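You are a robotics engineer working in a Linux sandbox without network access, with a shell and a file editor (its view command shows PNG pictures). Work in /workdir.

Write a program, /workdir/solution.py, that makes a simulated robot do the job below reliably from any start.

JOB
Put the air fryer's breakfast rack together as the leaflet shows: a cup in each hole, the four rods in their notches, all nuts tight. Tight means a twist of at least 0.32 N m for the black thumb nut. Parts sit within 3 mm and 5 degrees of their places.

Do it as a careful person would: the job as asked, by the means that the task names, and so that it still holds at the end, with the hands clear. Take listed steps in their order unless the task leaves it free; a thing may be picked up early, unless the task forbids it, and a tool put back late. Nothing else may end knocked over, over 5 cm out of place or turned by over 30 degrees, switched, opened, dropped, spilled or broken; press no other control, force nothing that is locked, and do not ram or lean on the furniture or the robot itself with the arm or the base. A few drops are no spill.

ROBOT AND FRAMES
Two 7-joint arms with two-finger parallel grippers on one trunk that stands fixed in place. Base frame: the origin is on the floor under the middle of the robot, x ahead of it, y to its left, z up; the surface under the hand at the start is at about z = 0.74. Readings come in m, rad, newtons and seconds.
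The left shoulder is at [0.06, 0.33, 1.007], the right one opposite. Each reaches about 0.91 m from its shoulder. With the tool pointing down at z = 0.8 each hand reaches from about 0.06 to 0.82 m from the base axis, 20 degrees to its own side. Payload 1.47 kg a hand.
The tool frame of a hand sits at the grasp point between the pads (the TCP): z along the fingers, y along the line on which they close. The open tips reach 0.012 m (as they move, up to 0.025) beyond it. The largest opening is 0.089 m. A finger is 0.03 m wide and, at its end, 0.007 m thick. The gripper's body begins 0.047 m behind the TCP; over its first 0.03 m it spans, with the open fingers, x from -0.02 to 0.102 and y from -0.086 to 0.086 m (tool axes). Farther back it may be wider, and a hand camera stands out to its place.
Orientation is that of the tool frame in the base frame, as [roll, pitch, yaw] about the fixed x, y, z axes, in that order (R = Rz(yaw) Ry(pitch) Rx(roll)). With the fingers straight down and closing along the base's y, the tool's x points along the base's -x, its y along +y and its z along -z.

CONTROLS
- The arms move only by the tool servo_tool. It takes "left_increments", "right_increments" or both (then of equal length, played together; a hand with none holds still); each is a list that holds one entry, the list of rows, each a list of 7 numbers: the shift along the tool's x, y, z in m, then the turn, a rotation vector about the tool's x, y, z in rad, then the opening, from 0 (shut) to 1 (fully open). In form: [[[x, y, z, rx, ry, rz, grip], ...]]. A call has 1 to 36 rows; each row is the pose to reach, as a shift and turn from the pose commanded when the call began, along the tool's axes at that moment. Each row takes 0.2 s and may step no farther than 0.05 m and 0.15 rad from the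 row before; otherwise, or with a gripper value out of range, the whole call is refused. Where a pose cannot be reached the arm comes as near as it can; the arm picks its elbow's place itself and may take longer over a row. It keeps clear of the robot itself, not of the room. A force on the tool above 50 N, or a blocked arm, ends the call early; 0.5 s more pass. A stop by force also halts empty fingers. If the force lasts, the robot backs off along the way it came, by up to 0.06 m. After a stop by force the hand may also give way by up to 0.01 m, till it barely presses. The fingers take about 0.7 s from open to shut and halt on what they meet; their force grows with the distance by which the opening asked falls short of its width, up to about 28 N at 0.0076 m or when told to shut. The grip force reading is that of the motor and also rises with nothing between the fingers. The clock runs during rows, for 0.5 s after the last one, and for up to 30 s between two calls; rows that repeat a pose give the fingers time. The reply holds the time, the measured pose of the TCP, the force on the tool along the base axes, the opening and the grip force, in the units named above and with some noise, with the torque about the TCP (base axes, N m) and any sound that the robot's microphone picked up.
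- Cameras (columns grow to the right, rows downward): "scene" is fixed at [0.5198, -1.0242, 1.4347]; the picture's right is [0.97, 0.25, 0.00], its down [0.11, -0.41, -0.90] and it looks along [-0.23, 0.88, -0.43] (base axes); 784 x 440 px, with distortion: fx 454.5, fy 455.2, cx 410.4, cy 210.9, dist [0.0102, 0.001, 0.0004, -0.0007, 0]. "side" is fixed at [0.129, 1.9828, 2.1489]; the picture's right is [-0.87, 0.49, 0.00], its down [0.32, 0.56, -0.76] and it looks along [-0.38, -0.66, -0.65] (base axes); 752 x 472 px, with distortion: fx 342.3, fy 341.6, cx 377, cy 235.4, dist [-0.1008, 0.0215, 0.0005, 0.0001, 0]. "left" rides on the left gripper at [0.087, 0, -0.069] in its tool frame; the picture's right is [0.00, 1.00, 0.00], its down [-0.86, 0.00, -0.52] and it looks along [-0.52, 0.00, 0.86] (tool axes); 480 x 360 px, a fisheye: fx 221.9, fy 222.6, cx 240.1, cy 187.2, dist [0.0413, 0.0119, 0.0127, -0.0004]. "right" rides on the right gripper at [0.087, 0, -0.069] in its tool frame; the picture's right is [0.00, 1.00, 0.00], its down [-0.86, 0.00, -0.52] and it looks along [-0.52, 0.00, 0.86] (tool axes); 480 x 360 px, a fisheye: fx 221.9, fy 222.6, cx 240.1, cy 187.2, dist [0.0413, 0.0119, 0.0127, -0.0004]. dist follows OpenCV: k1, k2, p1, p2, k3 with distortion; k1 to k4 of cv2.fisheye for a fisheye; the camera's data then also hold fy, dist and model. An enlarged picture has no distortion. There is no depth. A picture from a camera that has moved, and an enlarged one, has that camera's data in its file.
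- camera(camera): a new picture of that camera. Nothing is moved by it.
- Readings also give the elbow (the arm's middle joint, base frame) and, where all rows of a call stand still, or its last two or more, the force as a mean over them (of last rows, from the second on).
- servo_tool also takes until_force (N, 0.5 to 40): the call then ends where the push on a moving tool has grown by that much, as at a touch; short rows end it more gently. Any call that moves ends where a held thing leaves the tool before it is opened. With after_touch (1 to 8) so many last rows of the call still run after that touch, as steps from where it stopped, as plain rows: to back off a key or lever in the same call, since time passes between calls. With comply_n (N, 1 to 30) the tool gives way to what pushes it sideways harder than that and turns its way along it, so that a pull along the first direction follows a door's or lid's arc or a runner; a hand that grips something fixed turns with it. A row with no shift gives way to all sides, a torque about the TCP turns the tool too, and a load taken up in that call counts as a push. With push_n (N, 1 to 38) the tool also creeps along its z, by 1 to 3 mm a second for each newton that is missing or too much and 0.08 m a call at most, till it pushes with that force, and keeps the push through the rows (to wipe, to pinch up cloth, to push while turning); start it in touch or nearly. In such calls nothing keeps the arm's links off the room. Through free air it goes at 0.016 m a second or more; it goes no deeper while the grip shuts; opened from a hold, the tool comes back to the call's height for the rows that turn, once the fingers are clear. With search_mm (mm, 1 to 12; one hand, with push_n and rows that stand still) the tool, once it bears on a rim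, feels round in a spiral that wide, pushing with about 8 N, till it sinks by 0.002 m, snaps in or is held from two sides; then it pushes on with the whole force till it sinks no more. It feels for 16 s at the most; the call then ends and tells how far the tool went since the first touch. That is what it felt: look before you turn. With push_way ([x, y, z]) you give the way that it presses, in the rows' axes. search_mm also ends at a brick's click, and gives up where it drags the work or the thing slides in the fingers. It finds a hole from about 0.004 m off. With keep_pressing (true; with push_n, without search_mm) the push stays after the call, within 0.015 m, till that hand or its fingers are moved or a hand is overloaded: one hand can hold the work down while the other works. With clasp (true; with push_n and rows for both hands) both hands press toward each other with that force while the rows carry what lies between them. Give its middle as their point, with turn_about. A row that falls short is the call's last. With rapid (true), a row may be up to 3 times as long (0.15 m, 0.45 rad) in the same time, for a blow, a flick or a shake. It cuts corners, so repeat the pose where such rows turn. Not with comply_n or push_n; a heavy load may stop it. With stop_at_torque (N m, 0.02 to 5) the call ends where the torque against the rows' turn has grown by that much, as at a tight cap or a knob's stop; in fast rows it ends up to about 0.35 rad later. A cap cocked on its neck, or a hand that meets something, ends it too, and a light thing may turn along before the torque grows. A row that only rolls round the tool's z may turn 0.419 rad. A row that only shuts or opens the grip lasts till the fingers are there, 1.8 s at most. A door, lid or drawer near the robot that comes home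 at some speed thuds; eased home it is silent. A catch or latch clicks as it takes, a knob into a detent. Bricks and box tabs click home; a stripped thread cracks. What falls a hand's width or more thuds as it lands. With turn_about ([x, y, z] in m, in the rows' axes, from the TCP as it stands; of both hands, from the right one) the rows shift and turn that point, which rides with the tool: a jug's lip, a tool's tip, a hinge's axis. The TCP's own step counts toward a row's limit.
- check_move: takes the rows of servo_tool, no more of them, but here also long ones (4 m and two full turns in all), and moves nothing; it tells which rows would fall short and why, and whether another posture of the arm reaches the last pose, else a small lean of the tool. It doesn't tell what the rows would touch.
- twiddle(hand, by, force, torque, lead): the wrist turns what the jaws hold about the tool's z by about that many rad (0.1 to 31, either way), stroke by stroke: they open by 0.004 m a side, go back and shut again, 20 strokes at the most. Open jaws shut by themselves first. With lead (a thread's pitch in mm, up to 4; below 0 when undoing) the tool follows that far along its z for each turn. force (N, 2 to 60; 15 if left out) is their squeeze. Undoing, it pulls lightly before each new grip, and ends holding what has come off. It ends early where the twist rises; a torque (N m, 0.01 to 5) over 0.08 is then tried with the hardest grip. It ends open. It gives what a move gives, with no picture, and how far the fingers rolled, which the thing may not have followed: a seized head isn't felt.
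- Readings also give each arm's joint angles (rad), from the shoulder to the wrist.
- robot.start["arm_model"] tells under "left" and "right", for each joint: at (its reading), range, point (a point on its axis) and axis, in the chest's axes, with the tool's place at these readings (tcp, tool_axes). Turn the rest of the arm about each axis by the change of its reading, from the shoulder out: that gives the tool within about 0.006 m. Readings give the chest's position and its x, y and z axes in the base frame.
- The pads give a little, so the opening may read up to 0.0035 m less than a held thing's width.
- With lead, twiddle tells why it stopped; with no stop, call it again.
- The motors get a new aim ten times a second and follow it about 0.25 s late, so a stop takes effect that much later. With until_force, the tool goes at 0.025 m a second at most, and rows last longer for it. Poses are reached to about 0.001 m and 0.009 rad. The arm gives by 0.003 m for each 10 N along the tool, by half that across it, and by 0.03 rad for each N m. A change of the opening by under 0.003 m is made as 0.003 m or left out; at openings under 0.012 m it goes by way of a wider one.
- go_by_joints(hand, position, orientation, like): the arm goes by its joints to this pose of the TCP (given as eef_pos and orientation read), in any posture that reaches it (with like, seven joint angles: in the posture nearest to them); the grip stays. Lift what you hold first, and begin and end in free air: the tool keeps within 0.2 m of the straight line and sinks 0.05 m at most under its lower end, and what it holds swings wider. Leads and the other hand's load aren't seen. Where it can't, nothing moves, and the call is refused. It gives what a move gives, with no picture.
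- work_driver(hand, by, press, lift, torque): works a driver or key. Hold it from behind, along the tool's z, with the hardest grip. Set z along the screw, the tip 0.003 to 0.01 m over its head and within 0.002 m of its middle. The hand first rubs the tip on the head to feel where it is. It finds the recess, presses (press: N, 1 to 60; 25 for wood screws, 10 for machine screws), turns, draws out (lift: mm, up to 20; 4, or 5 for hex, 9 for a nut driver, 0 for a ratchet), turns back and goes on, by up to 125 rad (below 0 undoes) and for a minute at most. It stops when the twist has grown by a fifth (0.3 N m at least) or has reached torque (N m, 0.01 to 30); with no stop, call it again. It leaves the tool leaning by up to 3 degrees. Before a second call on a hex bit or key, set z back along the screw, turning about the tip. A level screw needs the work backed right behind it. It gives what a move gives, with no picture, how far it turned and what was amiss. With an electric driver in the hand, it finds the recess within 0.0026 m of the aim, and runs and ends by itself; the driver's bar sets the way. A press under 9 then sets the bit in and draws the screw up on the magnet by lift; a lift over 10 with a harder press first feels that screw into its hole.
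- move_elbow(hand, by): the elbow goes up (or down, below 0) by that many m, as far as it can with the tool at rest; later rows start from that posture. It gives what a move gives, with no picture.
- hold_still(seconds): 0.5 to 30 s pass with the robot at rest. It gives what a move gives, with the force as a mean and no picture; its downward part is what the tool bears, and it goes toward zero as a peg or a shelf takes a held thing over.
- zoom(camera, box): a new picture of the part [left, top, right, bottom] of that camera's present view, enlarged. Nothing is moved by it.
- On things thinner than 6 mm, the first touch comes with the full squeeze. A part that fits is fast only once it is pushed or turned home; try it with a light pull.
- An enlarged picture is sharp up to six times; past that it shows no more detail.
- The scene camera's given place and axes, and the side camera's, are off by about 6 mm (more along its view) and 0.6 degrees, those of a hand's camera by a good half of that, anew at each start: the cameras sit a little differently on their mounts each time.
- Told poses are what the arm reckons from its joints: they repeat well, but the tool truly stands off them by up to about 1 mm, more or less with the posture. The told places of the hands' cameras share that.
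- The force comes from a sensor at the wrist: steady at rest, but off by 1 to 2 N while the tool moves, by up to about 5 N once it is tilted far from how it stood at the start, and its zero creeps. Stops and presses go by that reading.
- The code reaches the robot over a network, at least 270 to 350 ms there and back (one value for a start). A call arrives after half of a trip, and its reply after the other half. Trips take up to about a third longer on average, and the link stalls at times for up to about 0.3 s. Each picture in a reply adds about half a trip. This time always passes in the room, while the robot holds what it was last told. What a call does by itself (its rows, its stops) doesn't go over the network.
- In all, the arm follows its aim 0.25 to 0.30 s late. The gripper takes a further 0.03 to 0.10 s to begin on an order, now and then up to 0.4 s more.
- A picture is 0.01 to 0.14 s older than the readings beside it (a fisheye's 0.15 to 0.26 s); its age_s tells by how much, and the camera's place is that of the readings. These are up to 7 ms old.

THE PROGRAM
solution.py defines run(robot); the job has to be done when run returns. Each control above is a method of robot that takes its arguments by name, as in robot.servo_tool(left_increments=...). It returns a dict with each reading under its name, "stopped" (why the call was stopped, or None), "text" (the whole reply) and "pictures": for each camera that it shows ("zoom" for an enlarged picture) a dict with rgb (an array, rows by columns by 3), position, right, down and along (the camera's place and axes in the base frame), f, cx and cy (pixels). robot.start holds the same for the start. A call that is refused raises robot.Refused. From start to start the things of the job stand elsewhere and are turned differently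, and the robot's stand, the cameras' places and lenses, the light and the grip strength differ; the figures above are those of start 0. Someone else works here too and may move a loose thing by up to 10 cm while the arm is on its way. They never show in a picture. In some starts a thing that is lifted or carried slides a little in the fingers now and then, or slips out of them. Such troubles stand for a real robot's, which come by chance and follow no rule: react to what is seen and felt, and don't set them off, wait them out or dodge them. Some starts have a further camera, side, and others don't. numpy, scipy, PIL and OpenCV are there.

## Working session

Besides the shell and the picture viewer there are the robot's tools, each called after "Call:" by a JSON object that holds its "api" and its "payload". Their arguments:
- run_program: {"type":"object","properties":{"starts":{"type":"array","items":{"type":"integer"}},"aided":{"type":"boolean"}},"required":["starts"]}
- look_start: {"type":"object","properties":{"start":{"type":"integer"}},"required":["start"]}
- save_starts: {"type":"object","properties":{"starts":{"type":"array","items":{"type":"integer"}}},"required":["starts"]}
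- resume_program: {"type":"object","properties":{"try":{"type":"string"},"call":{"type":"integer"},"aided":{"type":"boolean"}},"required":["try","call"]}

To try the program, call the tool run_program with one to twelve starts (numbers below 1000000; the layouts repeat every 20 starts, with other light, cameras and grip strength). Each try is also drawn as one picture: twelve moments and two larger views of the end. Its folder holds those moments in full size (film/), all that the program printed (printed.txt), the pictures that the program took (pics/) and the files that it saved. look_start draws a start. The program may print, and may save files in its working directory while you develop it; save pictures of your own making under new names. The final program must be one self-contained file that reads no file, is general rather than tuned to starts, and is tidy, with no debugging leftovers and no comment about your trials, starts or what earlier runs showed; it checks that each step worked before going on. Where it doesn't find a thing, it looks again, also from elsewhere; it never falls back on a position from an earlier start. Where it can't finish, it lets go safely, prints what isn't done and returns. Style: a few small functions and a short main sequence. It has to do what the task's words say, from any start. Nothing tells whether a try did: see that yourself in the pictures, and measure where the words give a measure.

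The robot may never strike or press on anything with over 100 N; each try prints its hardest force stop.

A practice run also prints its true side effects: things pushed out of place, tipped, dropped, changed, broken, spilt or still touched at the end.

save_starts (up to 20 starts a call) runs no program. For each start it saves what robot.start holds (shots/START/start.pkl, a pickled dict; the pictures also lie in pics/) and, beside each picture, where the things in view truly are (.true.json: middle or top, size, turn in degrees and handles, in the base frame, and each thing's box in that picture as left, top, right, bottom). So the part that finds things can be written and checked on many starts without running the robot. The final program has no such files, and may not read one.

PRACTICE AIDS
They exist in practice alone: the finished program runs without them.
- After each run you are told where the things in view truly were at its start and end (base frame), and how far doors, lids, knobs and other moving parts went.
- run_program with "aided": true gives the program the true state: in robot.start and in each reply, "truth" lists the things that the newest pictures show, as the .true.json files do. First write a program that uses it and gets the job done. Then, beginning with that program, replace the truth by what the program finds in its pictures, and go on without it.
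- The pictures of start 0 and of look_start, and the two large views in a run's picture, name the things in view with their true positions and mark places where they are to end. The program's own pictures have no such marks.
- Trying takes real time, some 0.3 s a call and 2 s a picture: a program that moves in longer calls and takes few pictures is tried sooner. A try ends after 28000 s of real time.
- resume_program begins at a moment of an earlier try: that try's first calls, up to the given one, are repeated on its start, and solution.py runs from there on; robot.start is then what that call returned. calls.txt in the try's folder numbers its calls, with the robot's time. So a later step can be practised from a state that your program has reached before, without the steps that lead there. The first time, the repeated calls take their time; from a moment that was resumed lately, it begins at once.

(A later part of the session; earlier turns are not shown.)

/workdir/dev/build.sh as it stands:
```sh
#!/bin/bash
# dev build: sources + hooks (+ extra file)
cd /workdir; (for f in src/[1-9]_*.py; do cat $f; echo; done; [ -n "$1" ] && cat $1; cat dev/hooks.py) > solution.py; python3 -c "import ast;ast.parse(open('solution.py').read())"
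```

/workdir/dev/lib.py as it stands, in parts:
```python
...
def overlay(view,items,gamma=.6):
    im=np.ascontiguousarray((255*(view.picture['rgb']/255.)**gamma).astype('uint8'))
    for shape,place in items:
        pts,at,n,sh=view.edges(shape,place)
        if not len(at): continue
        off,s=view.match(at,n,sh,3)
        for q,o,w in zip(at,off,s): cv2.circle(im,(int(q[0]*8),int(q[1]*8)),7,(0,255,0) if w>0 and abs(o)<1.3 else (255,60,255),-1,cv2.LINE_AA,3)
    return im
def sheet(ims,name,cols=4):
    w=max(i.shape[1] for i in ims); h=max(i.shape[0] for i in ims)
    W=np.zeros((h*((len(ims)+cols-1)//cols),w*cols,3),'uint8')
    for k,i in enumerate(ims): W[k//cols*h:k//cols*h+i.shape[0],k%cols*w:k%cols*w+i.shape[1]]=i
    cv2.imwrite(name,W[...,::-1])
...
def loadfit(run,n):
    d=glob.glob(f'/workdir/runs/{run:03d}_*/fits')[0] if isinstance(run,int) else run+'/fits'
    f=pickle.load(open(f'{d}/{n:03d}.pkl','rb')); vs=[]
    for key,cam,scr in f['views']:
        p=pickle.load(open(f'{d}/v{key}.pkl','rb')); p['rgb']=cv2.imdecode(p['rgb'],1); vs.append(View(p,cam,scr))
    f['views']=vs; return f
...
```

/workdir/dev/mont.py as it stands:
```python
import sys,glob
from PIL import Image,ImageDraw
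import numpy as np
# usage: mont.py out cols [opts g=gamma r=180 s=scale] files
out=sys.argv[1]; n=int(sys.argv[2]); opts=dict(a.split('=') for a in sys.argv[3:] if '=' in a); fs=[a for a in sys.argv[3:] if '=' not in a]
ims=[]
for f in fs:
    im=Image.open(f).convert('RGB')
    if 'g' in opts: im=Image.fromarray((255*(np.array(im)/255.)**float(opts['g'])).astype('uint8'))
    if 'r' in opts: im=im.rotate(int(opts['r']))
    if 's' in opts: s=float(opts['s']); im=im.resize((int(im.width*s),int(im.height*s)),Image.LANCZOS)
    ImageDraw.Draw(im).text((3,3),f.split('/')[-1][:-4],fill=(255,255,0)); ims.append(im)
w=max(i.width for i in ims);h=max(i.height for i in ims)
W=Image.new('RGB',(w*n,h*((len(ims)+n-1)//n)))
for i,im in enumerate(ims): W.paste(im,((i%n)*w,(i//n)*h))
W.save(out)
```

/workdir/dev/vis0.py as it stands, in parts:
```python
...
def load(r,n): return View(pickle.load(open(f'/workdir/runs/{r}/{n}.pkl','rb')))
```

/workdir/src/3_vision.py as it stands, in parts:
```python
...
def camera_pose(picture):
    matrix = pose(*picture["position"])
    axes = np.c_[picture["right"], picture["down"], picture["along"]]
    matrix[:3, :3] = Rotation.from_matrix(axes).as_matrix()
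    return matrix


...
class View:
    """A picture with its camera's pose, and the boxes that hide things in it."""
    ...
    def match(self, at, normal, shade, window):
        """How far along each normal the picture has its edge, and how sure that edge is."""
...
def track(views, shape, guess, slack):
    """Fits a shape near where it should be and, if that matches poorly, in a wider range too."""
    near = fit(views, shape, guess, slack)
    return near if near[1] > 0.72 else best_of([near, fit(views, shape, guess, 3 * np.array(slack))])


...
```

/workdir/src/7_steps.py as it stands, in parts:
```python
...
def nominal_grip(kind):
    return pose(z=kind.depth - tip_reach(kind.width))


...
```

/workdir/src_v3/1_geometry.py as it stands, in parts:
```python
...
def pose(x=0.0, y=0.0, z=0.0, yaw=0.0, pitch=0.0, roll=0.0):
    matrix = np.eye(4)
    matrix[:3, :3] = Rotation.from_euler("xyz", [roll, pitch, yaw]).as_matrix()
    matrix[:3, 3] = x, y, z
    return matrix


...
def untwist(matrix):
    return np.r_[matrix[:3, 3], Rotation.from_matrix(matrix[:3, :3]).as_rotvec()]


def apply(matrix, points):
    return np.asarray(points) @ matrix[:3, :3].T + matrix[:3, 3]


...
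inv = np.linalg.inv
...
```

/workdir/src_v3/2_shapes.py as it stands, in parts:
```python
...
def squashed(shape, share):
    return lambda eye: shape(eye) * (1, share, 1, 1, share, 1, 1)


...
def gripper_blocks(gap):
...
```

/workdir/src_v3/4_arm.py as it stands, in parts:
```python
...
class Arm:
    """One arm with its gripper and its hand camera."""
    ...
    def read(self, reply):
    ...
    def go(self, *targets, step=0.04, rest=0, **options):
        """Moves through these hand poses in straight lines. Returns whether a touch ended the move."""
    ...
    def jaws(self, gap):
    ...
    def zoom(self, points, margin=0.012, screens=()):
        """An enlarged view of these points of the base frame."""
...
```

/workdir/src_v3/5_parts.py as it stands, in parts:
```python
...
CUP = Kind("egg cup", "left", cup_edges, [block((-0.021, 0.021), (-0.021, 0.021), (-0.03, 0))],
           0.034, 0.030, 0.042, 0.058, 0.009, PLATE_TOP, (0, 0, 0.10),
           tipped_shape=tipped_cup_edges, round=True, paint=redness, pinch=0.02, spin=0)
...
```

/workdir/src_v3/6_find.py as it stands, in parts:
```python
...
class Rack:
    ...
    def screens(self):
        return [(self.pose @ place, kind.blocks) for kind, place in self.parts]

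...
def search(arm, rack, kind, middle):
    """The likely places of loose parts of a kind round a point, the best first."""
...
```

View /tmp/m.png

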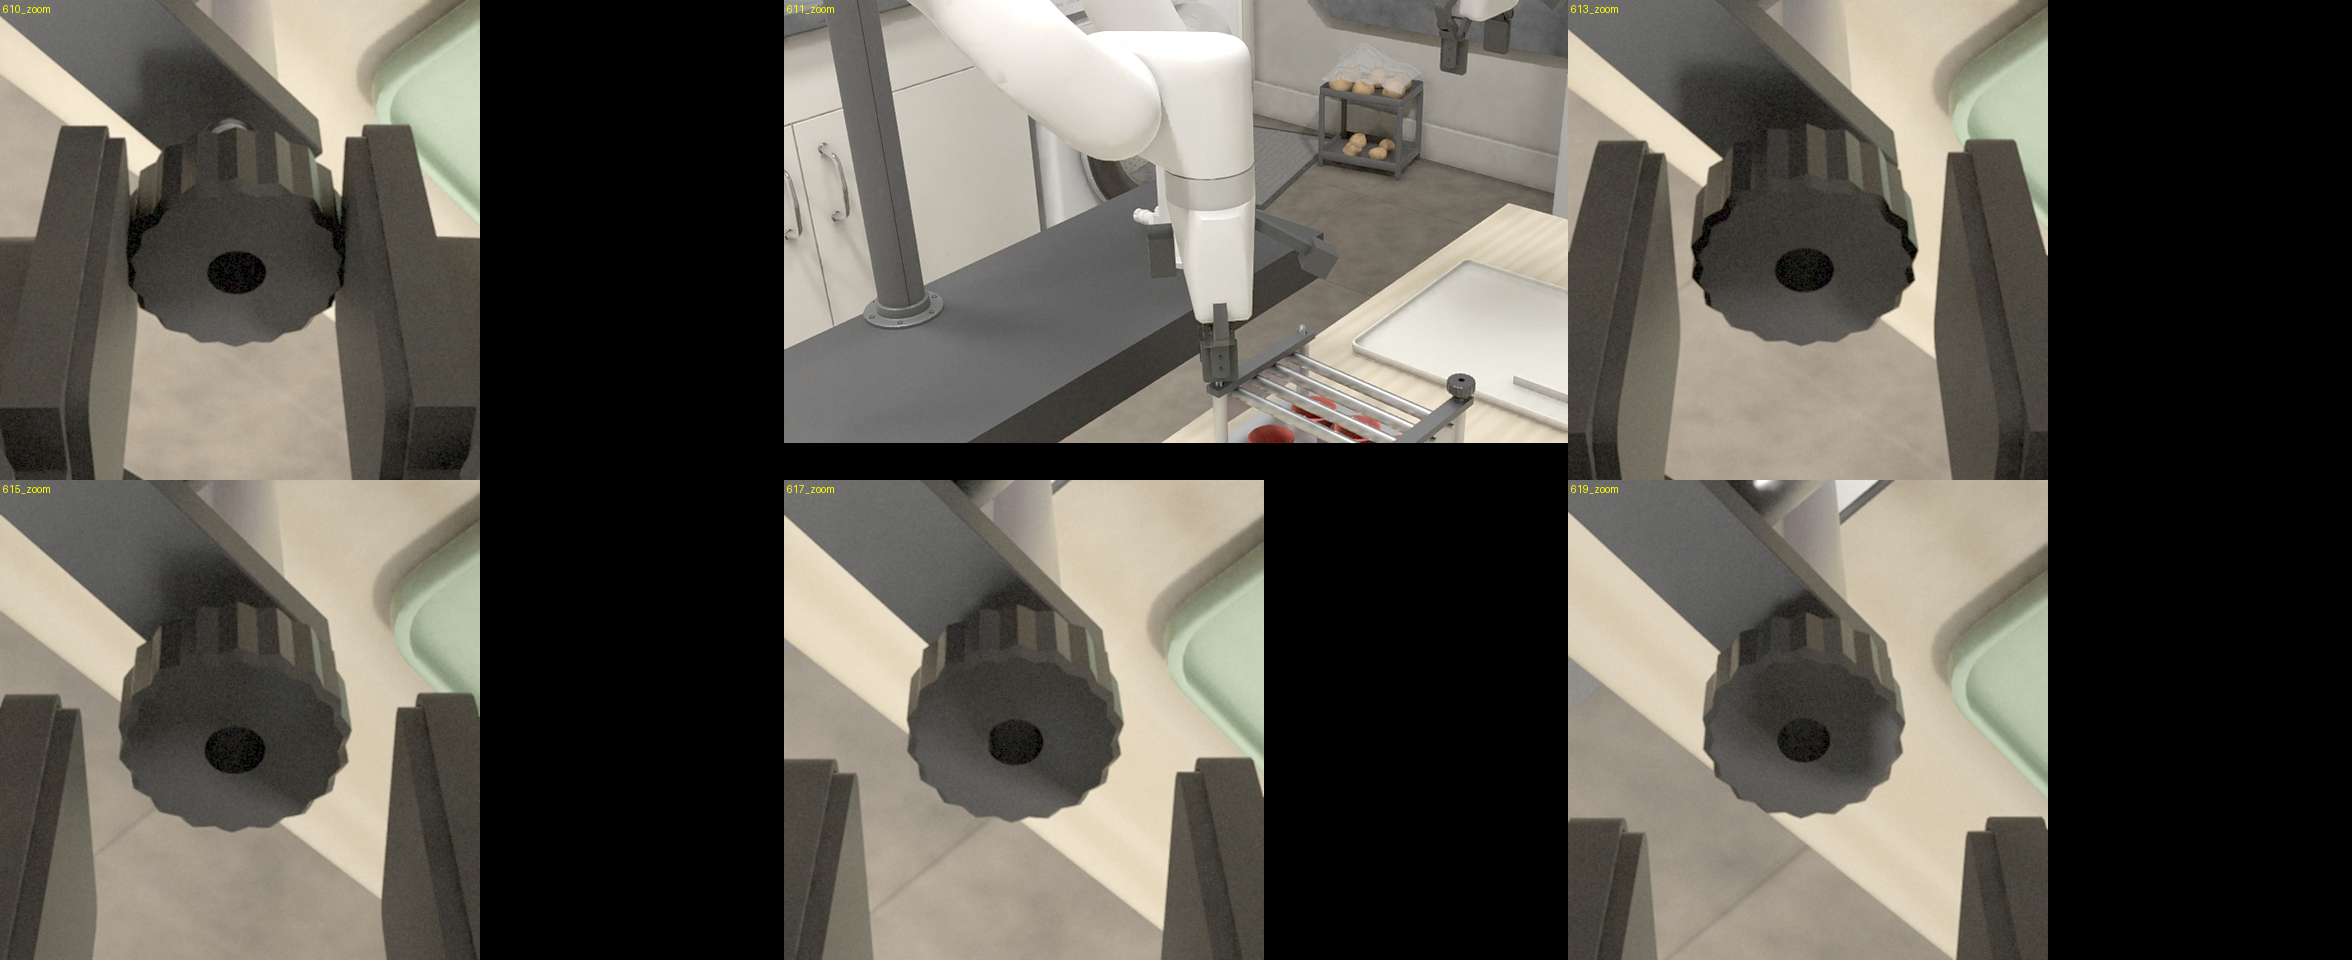

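```bash
cd /workdir; cat > /tmp/p59.py <<'E'
import pickle
D=pickle.load(open('/workdir/runs/052_start56/ck1.pkl','rb'))['arms'][1]; M=pickle.load(open('/tmp/mount59.pkl','rb'))
def run(robot):
    r=robot.start
    arm=Arm.__new__(Arm); arm.robot=robot; arm.side='right'; arm.sign=-1; arm.read(r); arm.aim=arm.pose.copy(); arm.grip=None; arm.opening=0.017
    arm.told_mount=D['told_mount']; arm.mount=M; arm.lens=D['lens']
    def shot(tag,z=True):
        print(tag,arm.pose[:3,3]*1e3,np.degrees(Rotation.from_matrix(arm.pose[:3,:3]).as_euler('xyz')),arm.gap,arm.squeeze,arm.force,arm.torque)
        if z: arm.zoom(np.array([[0.382,-0.0065,0.83],[0.382,-0.0065,0.855]]),0.03)
    shot('start',False)
    arm.jaws(0.031); shot('open')
    arm.go(arm.aim@pose(z=0.04),step=0.015); shot('up')
E
dev/build.sh /tmp/p59.py
```

```text
(no output)
```

Call:
{"api": "resume_program", "payload": {"try": "051_start59", "call": 553}}

```text
start 59: the program ran to its end; ended at 870 s after 4 calls; force stops 0; side effects: none; picture: runs/054_start59/film.png
truly, at the start (base frame, m): rack base middle [0.505, 0.107, 0.79], turned 21.0 degrees; cup plate middle [0.6, 0.365, 0.766], turned -90.0 degrees; egg cup middle [0.475, 0.441, 0.759], turned -90.0 degrees; egg cup middle [0.475, 0.365, 0.759], turned -90.0 degrees; egg cup middle [0.475, 0.289, 0.759], turned -90.0 degrees; egg cup middle [0.401, 0.441, 0.759], turned -90.0 degrees; egg cup middle [0.401, 0.365, 0.759], turned -90.0 degrees; egg cup middle [0.401, 0.289, 0.759], turned -90.0 degrees; side frame middle [0.665, -0.164, 0.775], turned -93.0 degrees; keeper bar middle [0.583, -0.16, 0.756], turned -93.0 degrees; side frame middle [0.625, -0.162, 0.775], turned -93.0 degrees; keeper bar middle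 [0.545, -0.158, 0.756], turned -93.0 degrees; sausage rod middle [0.502, -0.2, 0.758], turned -3.0 degrees; sausage rod middle [0.464, -0.198, 0.758], turned -3.0 degrees; sausage rod middle [0.426, -0.196, 0.758], turned -3.0 degrees; sausage rod middle [0.388, -0.194, 0.758], turned -3.0 degrees
truly, at the end (base frame, m): rack base middle [0.478, 0.048, 0.79], turned -3.0 degrees; cup plate middle [0.477, 0.047, 0.769], turned 177.0 degrees; egg cup middle [0.479, 0.079, 0.759], turned 160.0 degrees; egg cup middle [0.532, 0.077, 0.759], turned 82.0 degrees; egg cup middle [0.475, 0.014, 0.759], turned -177.0 degrees; egg cup middle [0.53, 0.012, 0.759], turned 69.0 degrees; egg cup middle [0.423, 0.017, 0.759], turned -100.0 degrees; egg cup middle [0.426, 0.081, 0.759], turned -85.0 degrees; side frame middle [0.386, 0.052, 0.792], turned -93.0 degrees; keeper bar middle [0.386, 0.053, 0.827], turned -93.0 degrees; side frame middle [0.57, 0.042, 0.792], turned -93.0 degrees; keeper bar middle [0.569, 0.044, 0.827], turned -93.0 degrees; sausage rod middle [0.476, 0.007, 0.814], turned -93.0 degrees; sausage rod middle [0.477, 0.033, 0.814], turned -93.0 degrees; sausage rod middle [0.478, 0.06, 0.814], turned -93.0 degrees; sausage rod middle [0.48, 0.088, 0.814], turned -93.0 degrees
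start [381.9  -7.  867. ] [-0.72 -0.23 45.49] 0.0256 27.8 [ 0.7  0.1 -7.9] [-0.01  0.12  0.  ]
open [382.5  -6.3 871.1] [-0.72 -0.23 45.38] 0.0304 0.0 [ 0.4 -0.1 -0.1] [-0.02  0.02 -0.01]
up [381.7  -6.3 911.1] [-0.72 -0.29 45.38] 0.0304 0.1 [ 0.2 -0.2 -0.8] [ 0.    0.03 -0.01]
real 8
```

```bash
cd /workdir; P=runs/054_start59/pics; python3 dev/mont.py /tmp/m.png 2 g=0.55 $(ls $P/*zoom.png | tail -2)
```

```text
(no output)
```

View /tmp/m.png

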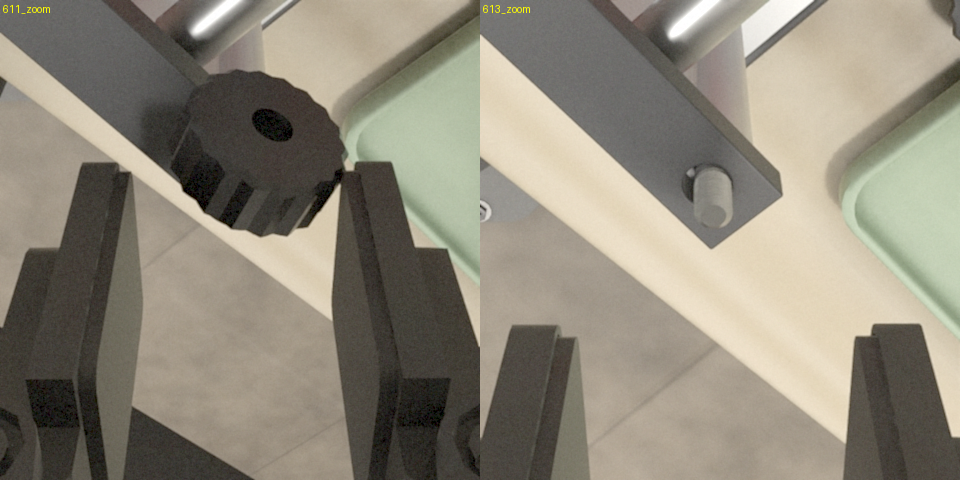

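```bash
cd /workdir; cat > /tmp/st.py <<'E'
import glob,re,numpy as np,collections
np.set_printoptions(precision=1,suppress=True,linewidth=200)
names=['plate']+['cup']*6+['frame']*2+['rod']*4+['keeper']*2+['nut']*4+['t']
D=collections.defaultdict(list); G=collections.defaultdict(list)
num=lambda s:[float(x) for x in re.findall(r'-?\d+\.?\d*',s)]
for f in sorted(glob.glob('runs/0[2-5]*/log.txt')):
    run=int(f[5:8])
    if run<26: continue
    k=None; free=0; L=open(f).read().split('\n')
    for i,l in enumerate(L):
        m=re.search(r'=== step (\d+) ',l)
        if m: k=names[int(m.group(1))]
        w=l.split('] ',1)[-1]
        if k is None: continue
        if w.startswith('over'): free=num(w)[8]
        if w.startswith(('down','felt')) and i+1<len(L) and 'jaws' in L[i+1]:
            n=num(w); h,fz=(n[1],n[4]) if w[0]=='d' else (n[0],n[9])
            D[k+('F' if k=='cup' and run>=47 else '')].append((h,fz-free,f[5:16]))
        if w.startswith('grip ') and k=='cup': G['F' if run>=47 else 'S'].append((*num(w)[:7],run))
for k,v in D.items():
    a=np.array([x[:2] for x in v]); print(k,len(v),'h',np.percentile(a[:,0],[0,1,5,50,95,99,100]),'f',np.percentile(a[:,1],[0,1,5,50,95,100]))
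    print('   ',[(round(h,1),round(f,1),n) for h,f,n in v if f<-1.5 or h<-1.5][:14])
for k,v in G.items():
    a=np.array(v); print(k,len(a)); print(np.percentile(a,[0,1,5,50,95,99,100],axis=0)); print(a[abs(a[:,2]+1)>2.5])
E
python3 /tmp/st.py
```

```text
cup 330 h [-2.3 -2.  -1.8 -0.5  0.7  1.6  1.9] f [-5.5 -4.6 -3.2  0.6  3.5  7.6]
    [(-0.3, -1.8, '026_start0/'), (0.1, -3.5, '026_start1/'), (-0.1, -2.3, '026_start2/'), (-0.1, -4.6, '026_start2/'), (0.6, -3.8, '026_start3/'), (0.6, -3.2, '026_start3/'), (0.2, -2.0, '026_start3/'), (-1.1, -3.1, '026_start3/'), (0.1, -1.8, '026_start3/'), (-0.1, -3.9, '026_start4/'), (0.3, -3.0, '026_start4/'), (-0.5, -2.2, '026_start4/'), (-0.1, -1.9, '026_start5/'), (0.2, -1.6, '029_start20')]
frame 109 h [-1.  -0.6 -0.5 -0.1  0.5  1.3  2.2] f [-4.3 -4.2 -3.3  1.   4.1  7.8]
    [(0.4, -3.4, '026_start0/'), (-0.0, -1.9, '026_start5/'), (-0.5, -3.4, '029_start20'), (-0.5, -2.8, '029_start21'), (-0.1, -1.6, '029_start22'), (-0.6, -2.2, '029_start22'), (-0.2, -3.6, '029_start23'), (-0.5, -1.6, '029_start23'), (-0.3, -2.4, '029_start24'), (-0.4, -3.1, '029_start25'), (-0.3, -4.3, '029_start26'), (-0.3, -4.2, '029_start26'), (-0.3, -3.9, '029_start29'), (-0.4, -1.8, '029_start29')]
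rod 205 h [-2.7 -0.9 -0.4  0.2  1.   1.3  1.7] f [-6.8 -4.4 -1.6  0.9  4.3  7.6]
    [(0.1, -4.6, '026_start0/'), (-0.1, -1.6, '026_start1/'), (0.2, -3.9, '026_start5/'), (0.4, -2.0, '029_start20'), (0.7, -3.1, '029_start21'), (0.2, -6.8, '029_start23'), (0.7, -3.7, '029_start24'), (0.3, -3.5, '029_start27'), (0.5, -1.9, '029_start29'), (0.4, -2.5, '029_start29'), (0.9, -4.4, '029_start29'), (-2.7, 1.7, '042_start27')]
keeper 95 h [-1.6 -1.4 -0.9 -0.4  0.7  1.6  1.6] f [-5.2 -1.9 -0.8  0.9  4.5  5.4]
    [(-0.6, -1.7, '029_start26'), (-0.2, -5.2, '029_start26'), (-1.6, 0.9, '029_start27')]
plate 48 h [-0.2 -0.2  0.1  0.6  1.   1.1  1.1] f [0.  0.  0.  1.6 6.1 8. ]
    []
nut 126 h [-3.5 -2.8 -0.9 -0.2  0.4  0.7  1.6] f [-1.4 -0.6  0.1  0.6  5.8  6.9]
    [(-3.5, 0.0, '035_start26'), (-1.7, 1.2, '044_start32'), (-3.2, 0.1, '044_start55')]
cupF 66 h [-2.  -2.  -1.8 -0.8  0.3  0.9  1.2] f [-0.3 -0.2  0.   0.6  1.4  3.2]
    [(-1.6, 0.3, '049_start32'), (-1.9, 0.7, '049_start41'), (-1.9, 2.6, '050_start32'), (-1.6, 0.6, '050_start32'), (-2.0, 1.0, '050_start41'), (-1.6, -0.3, '050_start41'), (-1.6, 0.2, '050_start41'), (-2.0, -0.2, '050_start46'), (-1.7, 3.0, '052_start56'), (-1.5, 0.3, '052_start56')]
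S 338
[[ -11.9   -1.9   -2.6  -16.9 -311.4   -5.5    0.2   26. ]
 [  -3.3   -1.4   -2.3  -14.  -120.1   -5.     0.3   26. ]
 [  -2.5   -1.1   -1.9   -6.3  -69.2   -4.3    0.8   26. ]
 [  -0.8    0.1   -0.7   -0.4   -1.1   -0.5    0.9   30. ]
 [   1.4    1.1    0.8    6.3    5.8    3.9    1.    44. ]
 [   5.1    1.6    1.8   16.2    9.2    4.9    1.    44. ]
 [  16.1    1.7    5.7   22.2   43.1    6.3    1.    44. ]]
[[  -0.9   -0.1    1.8    4.    -8.8    3.     0.9   29. ]
 [   1.    -1.6    2.8   -5.7   43.1   -0.5    0.4   35. ]
 [   2.2    0.3    1.8   -0.2  -22.     0.     0.8   37. ]
 [  -1.1    0.6    1.7   -1.6  -10.    -0.5    0.8   43. ]
 [ -11.9    1.6    5.7   17.9 -142.4    2.     0.3   43. ]
 [  -0.2    0.6    2.1   -2.3  -10.8   -1.2    0.8   44. ]]
F 66
[[ -4.   -2.1  -2.7 -16.1 -64.1  -4.5   0.7  49. ]
 [ -3.3  -1.8  -2.7 -14.1 -55.9  -4.4   0.7  49. ]
 [ -2.2  -1.2  -2.4  -8.5 -20.4  -4.    0.8  49. ]
 [ -0.8   0.   -1.4  -0.8   2.1  -0.8   0.9  49. ]
 [  0.8   1.1   0.1   7.5   8.    4.6   1.   52. ]
 [  1.3   1.3   0.9  10.3   9.5   5.4   1.   52. ]
 [  1.3   1.4   1.1  11.6  10.4   5.6   1.   52. ]]
[]
```

```bash
cd /workdir; cat > /tmp/a56.py <<'E'
exec(open('/workdir/dev/lib.py').read())
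for f in sorted(glob.glob('/workdir/src/[4-7]_*.py')): exec(open(f).read())
from PIL import Image
import re
d=pickle.load(open('/workdir/runs/052_start56/ck1.pkl','rb')); a=d['arms'][0]
cases=[]
for n in (128,139,151,174,209):
    p=json.load(open(f'/workdir/runs/051_start56/pics/{n}_zoom.json')); p['rgb']=np.array(Image.open(f'/workdir/runs/051_start56/pics/{n}_zoom.png').convert('RGB'))
    hand=camera_pose(p)@inv(a['told_mount']); cases.append((n,View(p,hand@a['mount'],[(hand,gripper_blocks(.03))]),hand,.03))
for R in ['052_start56','049_start26','049_start39','049_start55']:
    k=0
    for l in open(f'/workdir/runs/{R}/log.txt'):
        m=re.search(r'=== step (\d+) ',l)
        if m: k=int(m.group(1))
        m=re.match(r'\[\d+ \d+s f(\d+)\] grip .* ([\d.]+)$',l)
        if m and 1<=k<=6 and k%2:
            f=loadfit('/workdir/runs/'+R,int(m.group(1))); v=f['views'][0]; cases.append((R,v,v.screens[0][0],float(m.group(2))))
ims=[]
for n,v,hand,gap in cases:
    shape=squashed(CUP.shape,(gap+.001)/.044); out=[]
    for zs in (0.004,0.0003):
        pl,sh=track([v],shape,hand@nominal_grip(CUP)@pose(z=-0.0012),(0.005,0.001,zs,0.015,0.08,0))
        g=inv(nominal_grip(CUP))@inv(hand)@pl
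        out+=[apply(g,(0,0,-.03))*1e3+(0,0,30),untwist(g)[3:5]*1e3,round(sh,2),'|']
    print(n,*out); ims.append(overlay(v,[(shape,pl)]))
sheet(ims[:8],'/tmp/m.png')
E
python3 /tmp/a56.py
```

```text
128 [ 0.78  2.04 10.64] [ 25.03 -68.29] 0.69 | [-11.81  -0.02  -0.97] [ 27.7  -31.83] 0.56 |
139 [ 0.47  2.11 10.05] [ 27.01 -73.46] 0.71 | [-9.87  1.12 -0.59] [-16.87 248.99] 0.51 |
151 [ 0.25  2.21 13.74] [ 14.45 -41.96] 0.61 | [-12.4    1.19  -0.5 ] [  8.86 198.63] 0.49 |
174 [ 0.92  2.17 14.41] [ 22.95 -67.76] 0.69 | [-7.86  2.5  -0.61] [  49.17 -182.7 ] 0.5 |
209 [-0.38  2.11 13.08] [  9.22 -34.04] 0.63 | [-7.75  2.53 -0.4 ] [  49.63 -180.42] 0.55 |
052_start56 [-1.67  1.26 -1.59] [ 5.09 -2.23] 0.88 | [-1.4   1.27 -1.33] [ 4.08 -3.36] 0.92 |
052_start56 [-1.66 -0.19 -0.7 ] [  3.01 -27.04] 0.81 | [-1.95 -0.17 -0.97] [  7.6  -21.49] 0.81 |
052_start56 [-1.18  0.53 -2.55] [-1.87  2.38] 0.89 | [-0.24  0.39 -1.4 ] [-6.01  0.48] 0.76 |
049_start26 [-1.81  0.14 -2.36] [-6.82  2.31] 0.94 | [-1.03  0.37 -1.68] [-1.96 -4.39] 0.75 |
049_start26 [-0.84 -0.04 -1.16] [-1.25  5.15] 0.96 | [-0.85 -0.04 -1.17] [-1.24  5.18] 0.96 |
049_start26 [-2.12  0.26 -2.07] [7.09 3.01] 0.95 | [-1.37  0.28 -1.53] [  0.71 -15.76] 0.8 |
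049_start39 [-1.24  1.34 -2.13] [4.77 2.3 ] 0.93 | [-0.88  1.31 -1.72] [4.25 0.92] 0.92 |
049_start39 [-2.25 -0.15 -1.91] [-8.61  3.85] 0.96 | [-1.96 -0.08 -1.62] [-7.99  2.13] 0.99 |
049_start39 [-0.98  0.11 -1.48] [4.59 7.82] 0.9 | [-0.83  0.09 -1.32] [4.4  7.05] 0.91 |
049_start55 [ 0.04 -0.77 -1.22] [-2.66  5.46] 0.92 | [ 0.05 -0.77 -1.21] [-2.69  5.4 ] 0.92 |
049_start55 [-1.47  0.17 -1.64] [-1.17  7.26] 0.92 | [-1.11  0.14 -1.34] [-0.74  4.43] 0.9 |
049_start55 [-0.02 -0.6  -2.4 ] [4.05 8.84] 0.9 | [ 0.94 -1.01 -1.53] [-4.52  0.88] 0.74 |
```

View /tmp/m.png

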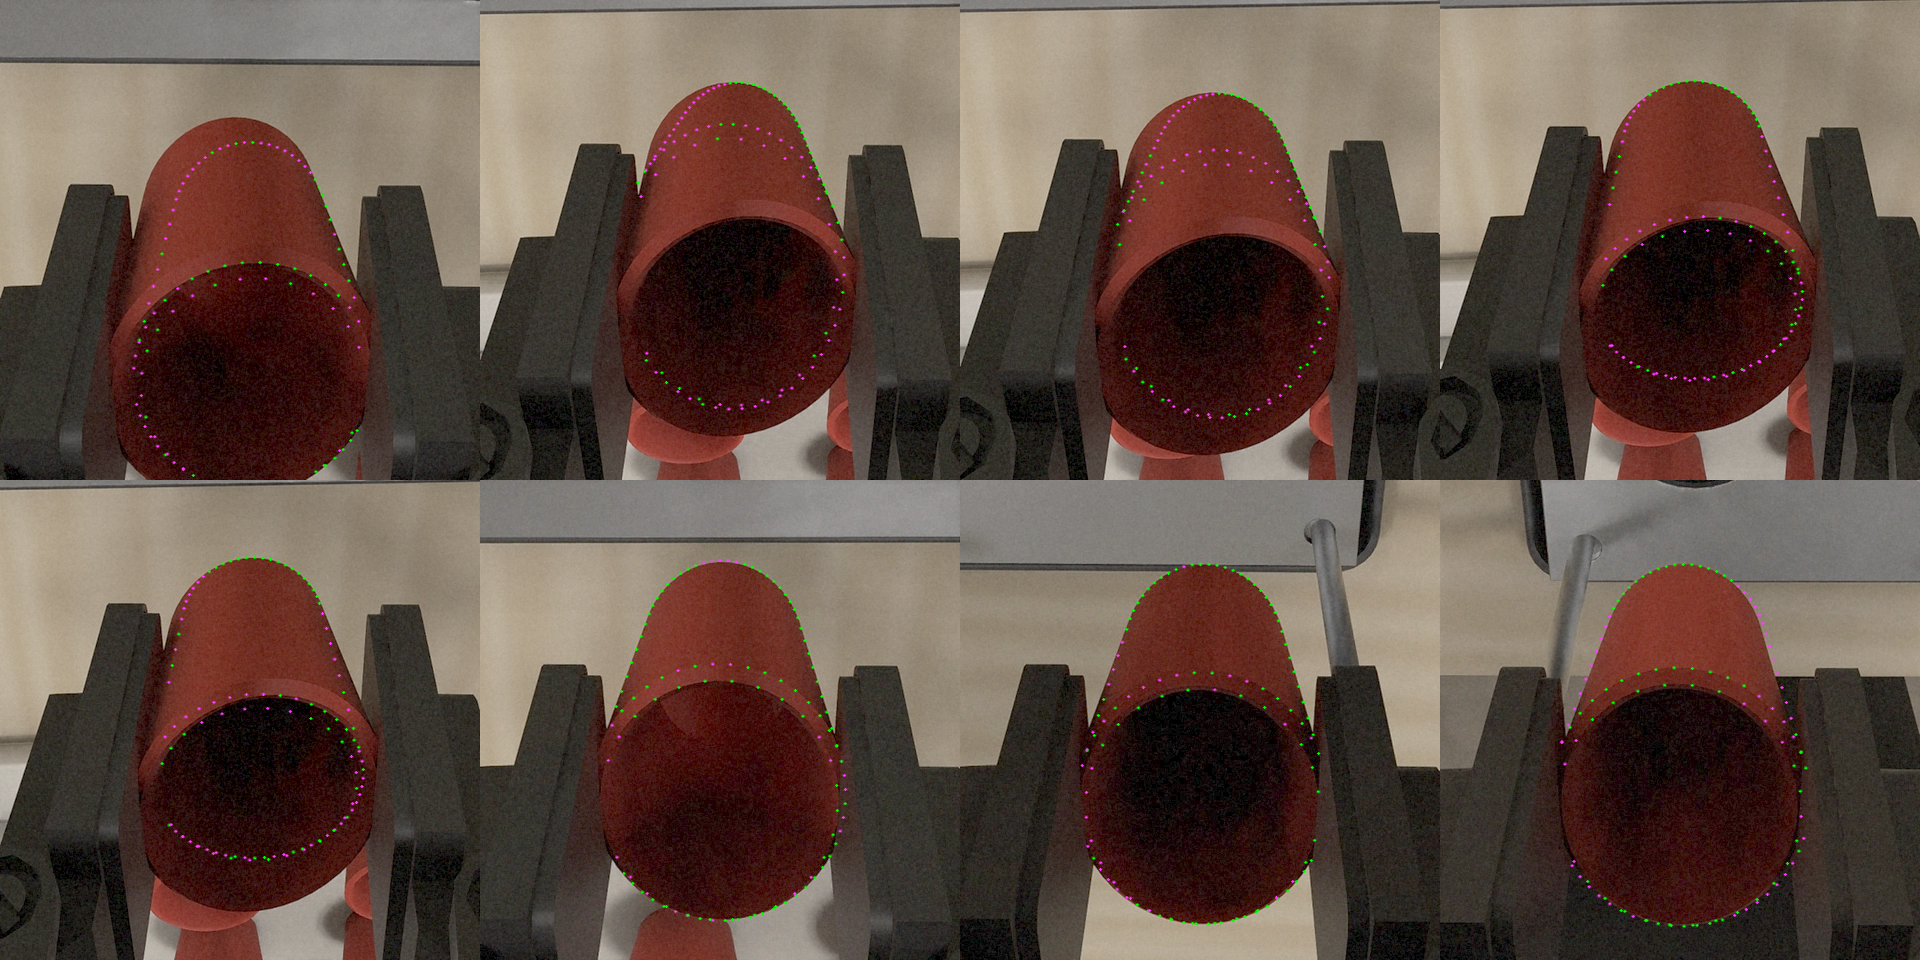

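```bash
cd /workdir; cat > /tmp/p56.py <<'E'
def run(robot):
    r=robot.start; print([l for l in r['text'].split('\n') if l.startswith(('left','stopped'))])
    robot.zoom(camera='left',box=[150,130,330,310])
    robot.zoom(camera='scene',box=[300,170,430,245])
E
dev/build.sh /tmp/p56.py
```

```text
(no output)
```

Call:
{"api": "resume_program", "payload": {"try": "051_start56", "call": 109}}

```text
start 56: the program ran to its end; ended at 179 s after 2 calls; force stops 0; side effects: fr plate is still touched; fr cup0 is still touched; picture: runs/055_start56/film.png
truly, at the start (base frame, m): rack base middle [0.498, 0.097, 0.79], turned 21.0 degrees; cup plate middle [0.603, 0.366, 0.766], turned -88.0 degrees; egg cup middle [0.476, 0.439, 0.759], turned -88.0 degrees; egg cup middle [0.478, 0.363, 0.759], turned -88.0 degrees; egg cup middle [0.48, 0.287, 0.759], turned -88.0 degrees; egg cup middle [0.402, 0.437, 0.759], turned -88.0 degrees; egg cup middle [0.404, 0.361, 0.759], turned -88.0 degrees; egg cup middle [0.406, 0.285, 0.759], turned -88.0 degrees; side frame middle [0.663, -0.16, 0.775], turned -90.0 degrees; keeper bar middle [0.581, -0.16, 0.756], turned -90.0 degrees; side frame middle [0.623, -0.16, 0.775], turned -90.0 degrees; keeper bar middle [0.543, -0.16, 0.756], turned -90.0 degrees; sausage rod middle [0.503, -0.205, 0.758], turned 0.0 degrees; sausage rod middle [0.465, -0.205, 0.758], turned 0.0 degrees; sausage rod middle [0.427, -0.205, 0.758], turned 0.0 degrees; sausage rod middle [0.389, -0.205, 0.758], turned 0.0 degrees
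truly, at the end (base frame, m): rack base middle [0.462, 0.039, 0.79], turned 0.0 degrees; cup plate middle [0.461, 0.039, 0.769], turned -180.0 degrees; egg cup middle [0.461, 0.07, 0.766], turned 162.0 degrees; egg cup middle [0.478, 0.363, 0.759], turned -88.0 degrees; egg cup middle [0.48, 0.287, 0.759], turned -88.0 degrees; egg cup middle [0.402, 0.437, 0.759], turned -88.0 degrees; egg cup middle [0.404, 0.361, 0.759], turned -88.0 degrees; egg cup middle [0.406, 0.285, 0.759], turned -88.0 degrees; side frame middle [0.663, -0.16, 0.775], turned -90.0 degrees; keeper bar middle [0.581, -0.16, 0.756], turned -90.0 degrees; side frame middle [0.623, -0.16, 0.775], turned -90.0 degrees; keeper bar middle [0.543, -0.16, 0.756], turned -90.0 degrees; sausage rod middle [0.503, -0.205, 0.758], turned 0.0 degrees; sausage rod middle [0.465, -0.205, 0.758], turned 0.0 degrees; sausage rod middle [0.427, -0.205, 0.758], turned 0.0 degrees; sausage rod middle [0.389, -0.205, 0.758], turned 0.0 degrees
['left_eef_pos: [0.4604, 0.069, 0.7861]', 'left_orientation: [3.107, 0.082, -1.565]', 'left_ft_force: [-0.2, 0.4, 1.4]', 'left_ft_torque: [-0.08, 0.03, -0.01]', 'left_finger_gap: 0.0299', 'left_gripper_force: 17.5', 'left_joint angles: [0.578, 0.358, 0.016, 2.133, -0.079, 0.728, -0.911]', 'left_elbow: [0.187, 0.246, 1.2629]', "left joints allow a turn about the tool's z of: [2.793, -4.712]", "stopped in row 6 (left hand): the force on the tool changed by as much as was asked; the commanded pose now lies on the row's line, as far along as the tool got"]
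real 95
```

```bash
cd /workdir; P=runs/055_start56/pics; python3 dev/mont.py /tmp/m.png 2 g=0.55 $(ls $P/*zoom.png | tail -2); sed -n 94,103p runs/051_start56/calls.txt
```

```text
94 154.8 s zoom
95 156.3 s servo_tool
96 158.0 s servo_tool
97 159.6 s servo_tool
98 162.2 s servo_tool
99 163.9 s servo_tool
100 165.6 s servo_tool
101 167.0 s servo_tool
102 169.2 s go_by_joints
103 170.4 s servo_tool
```

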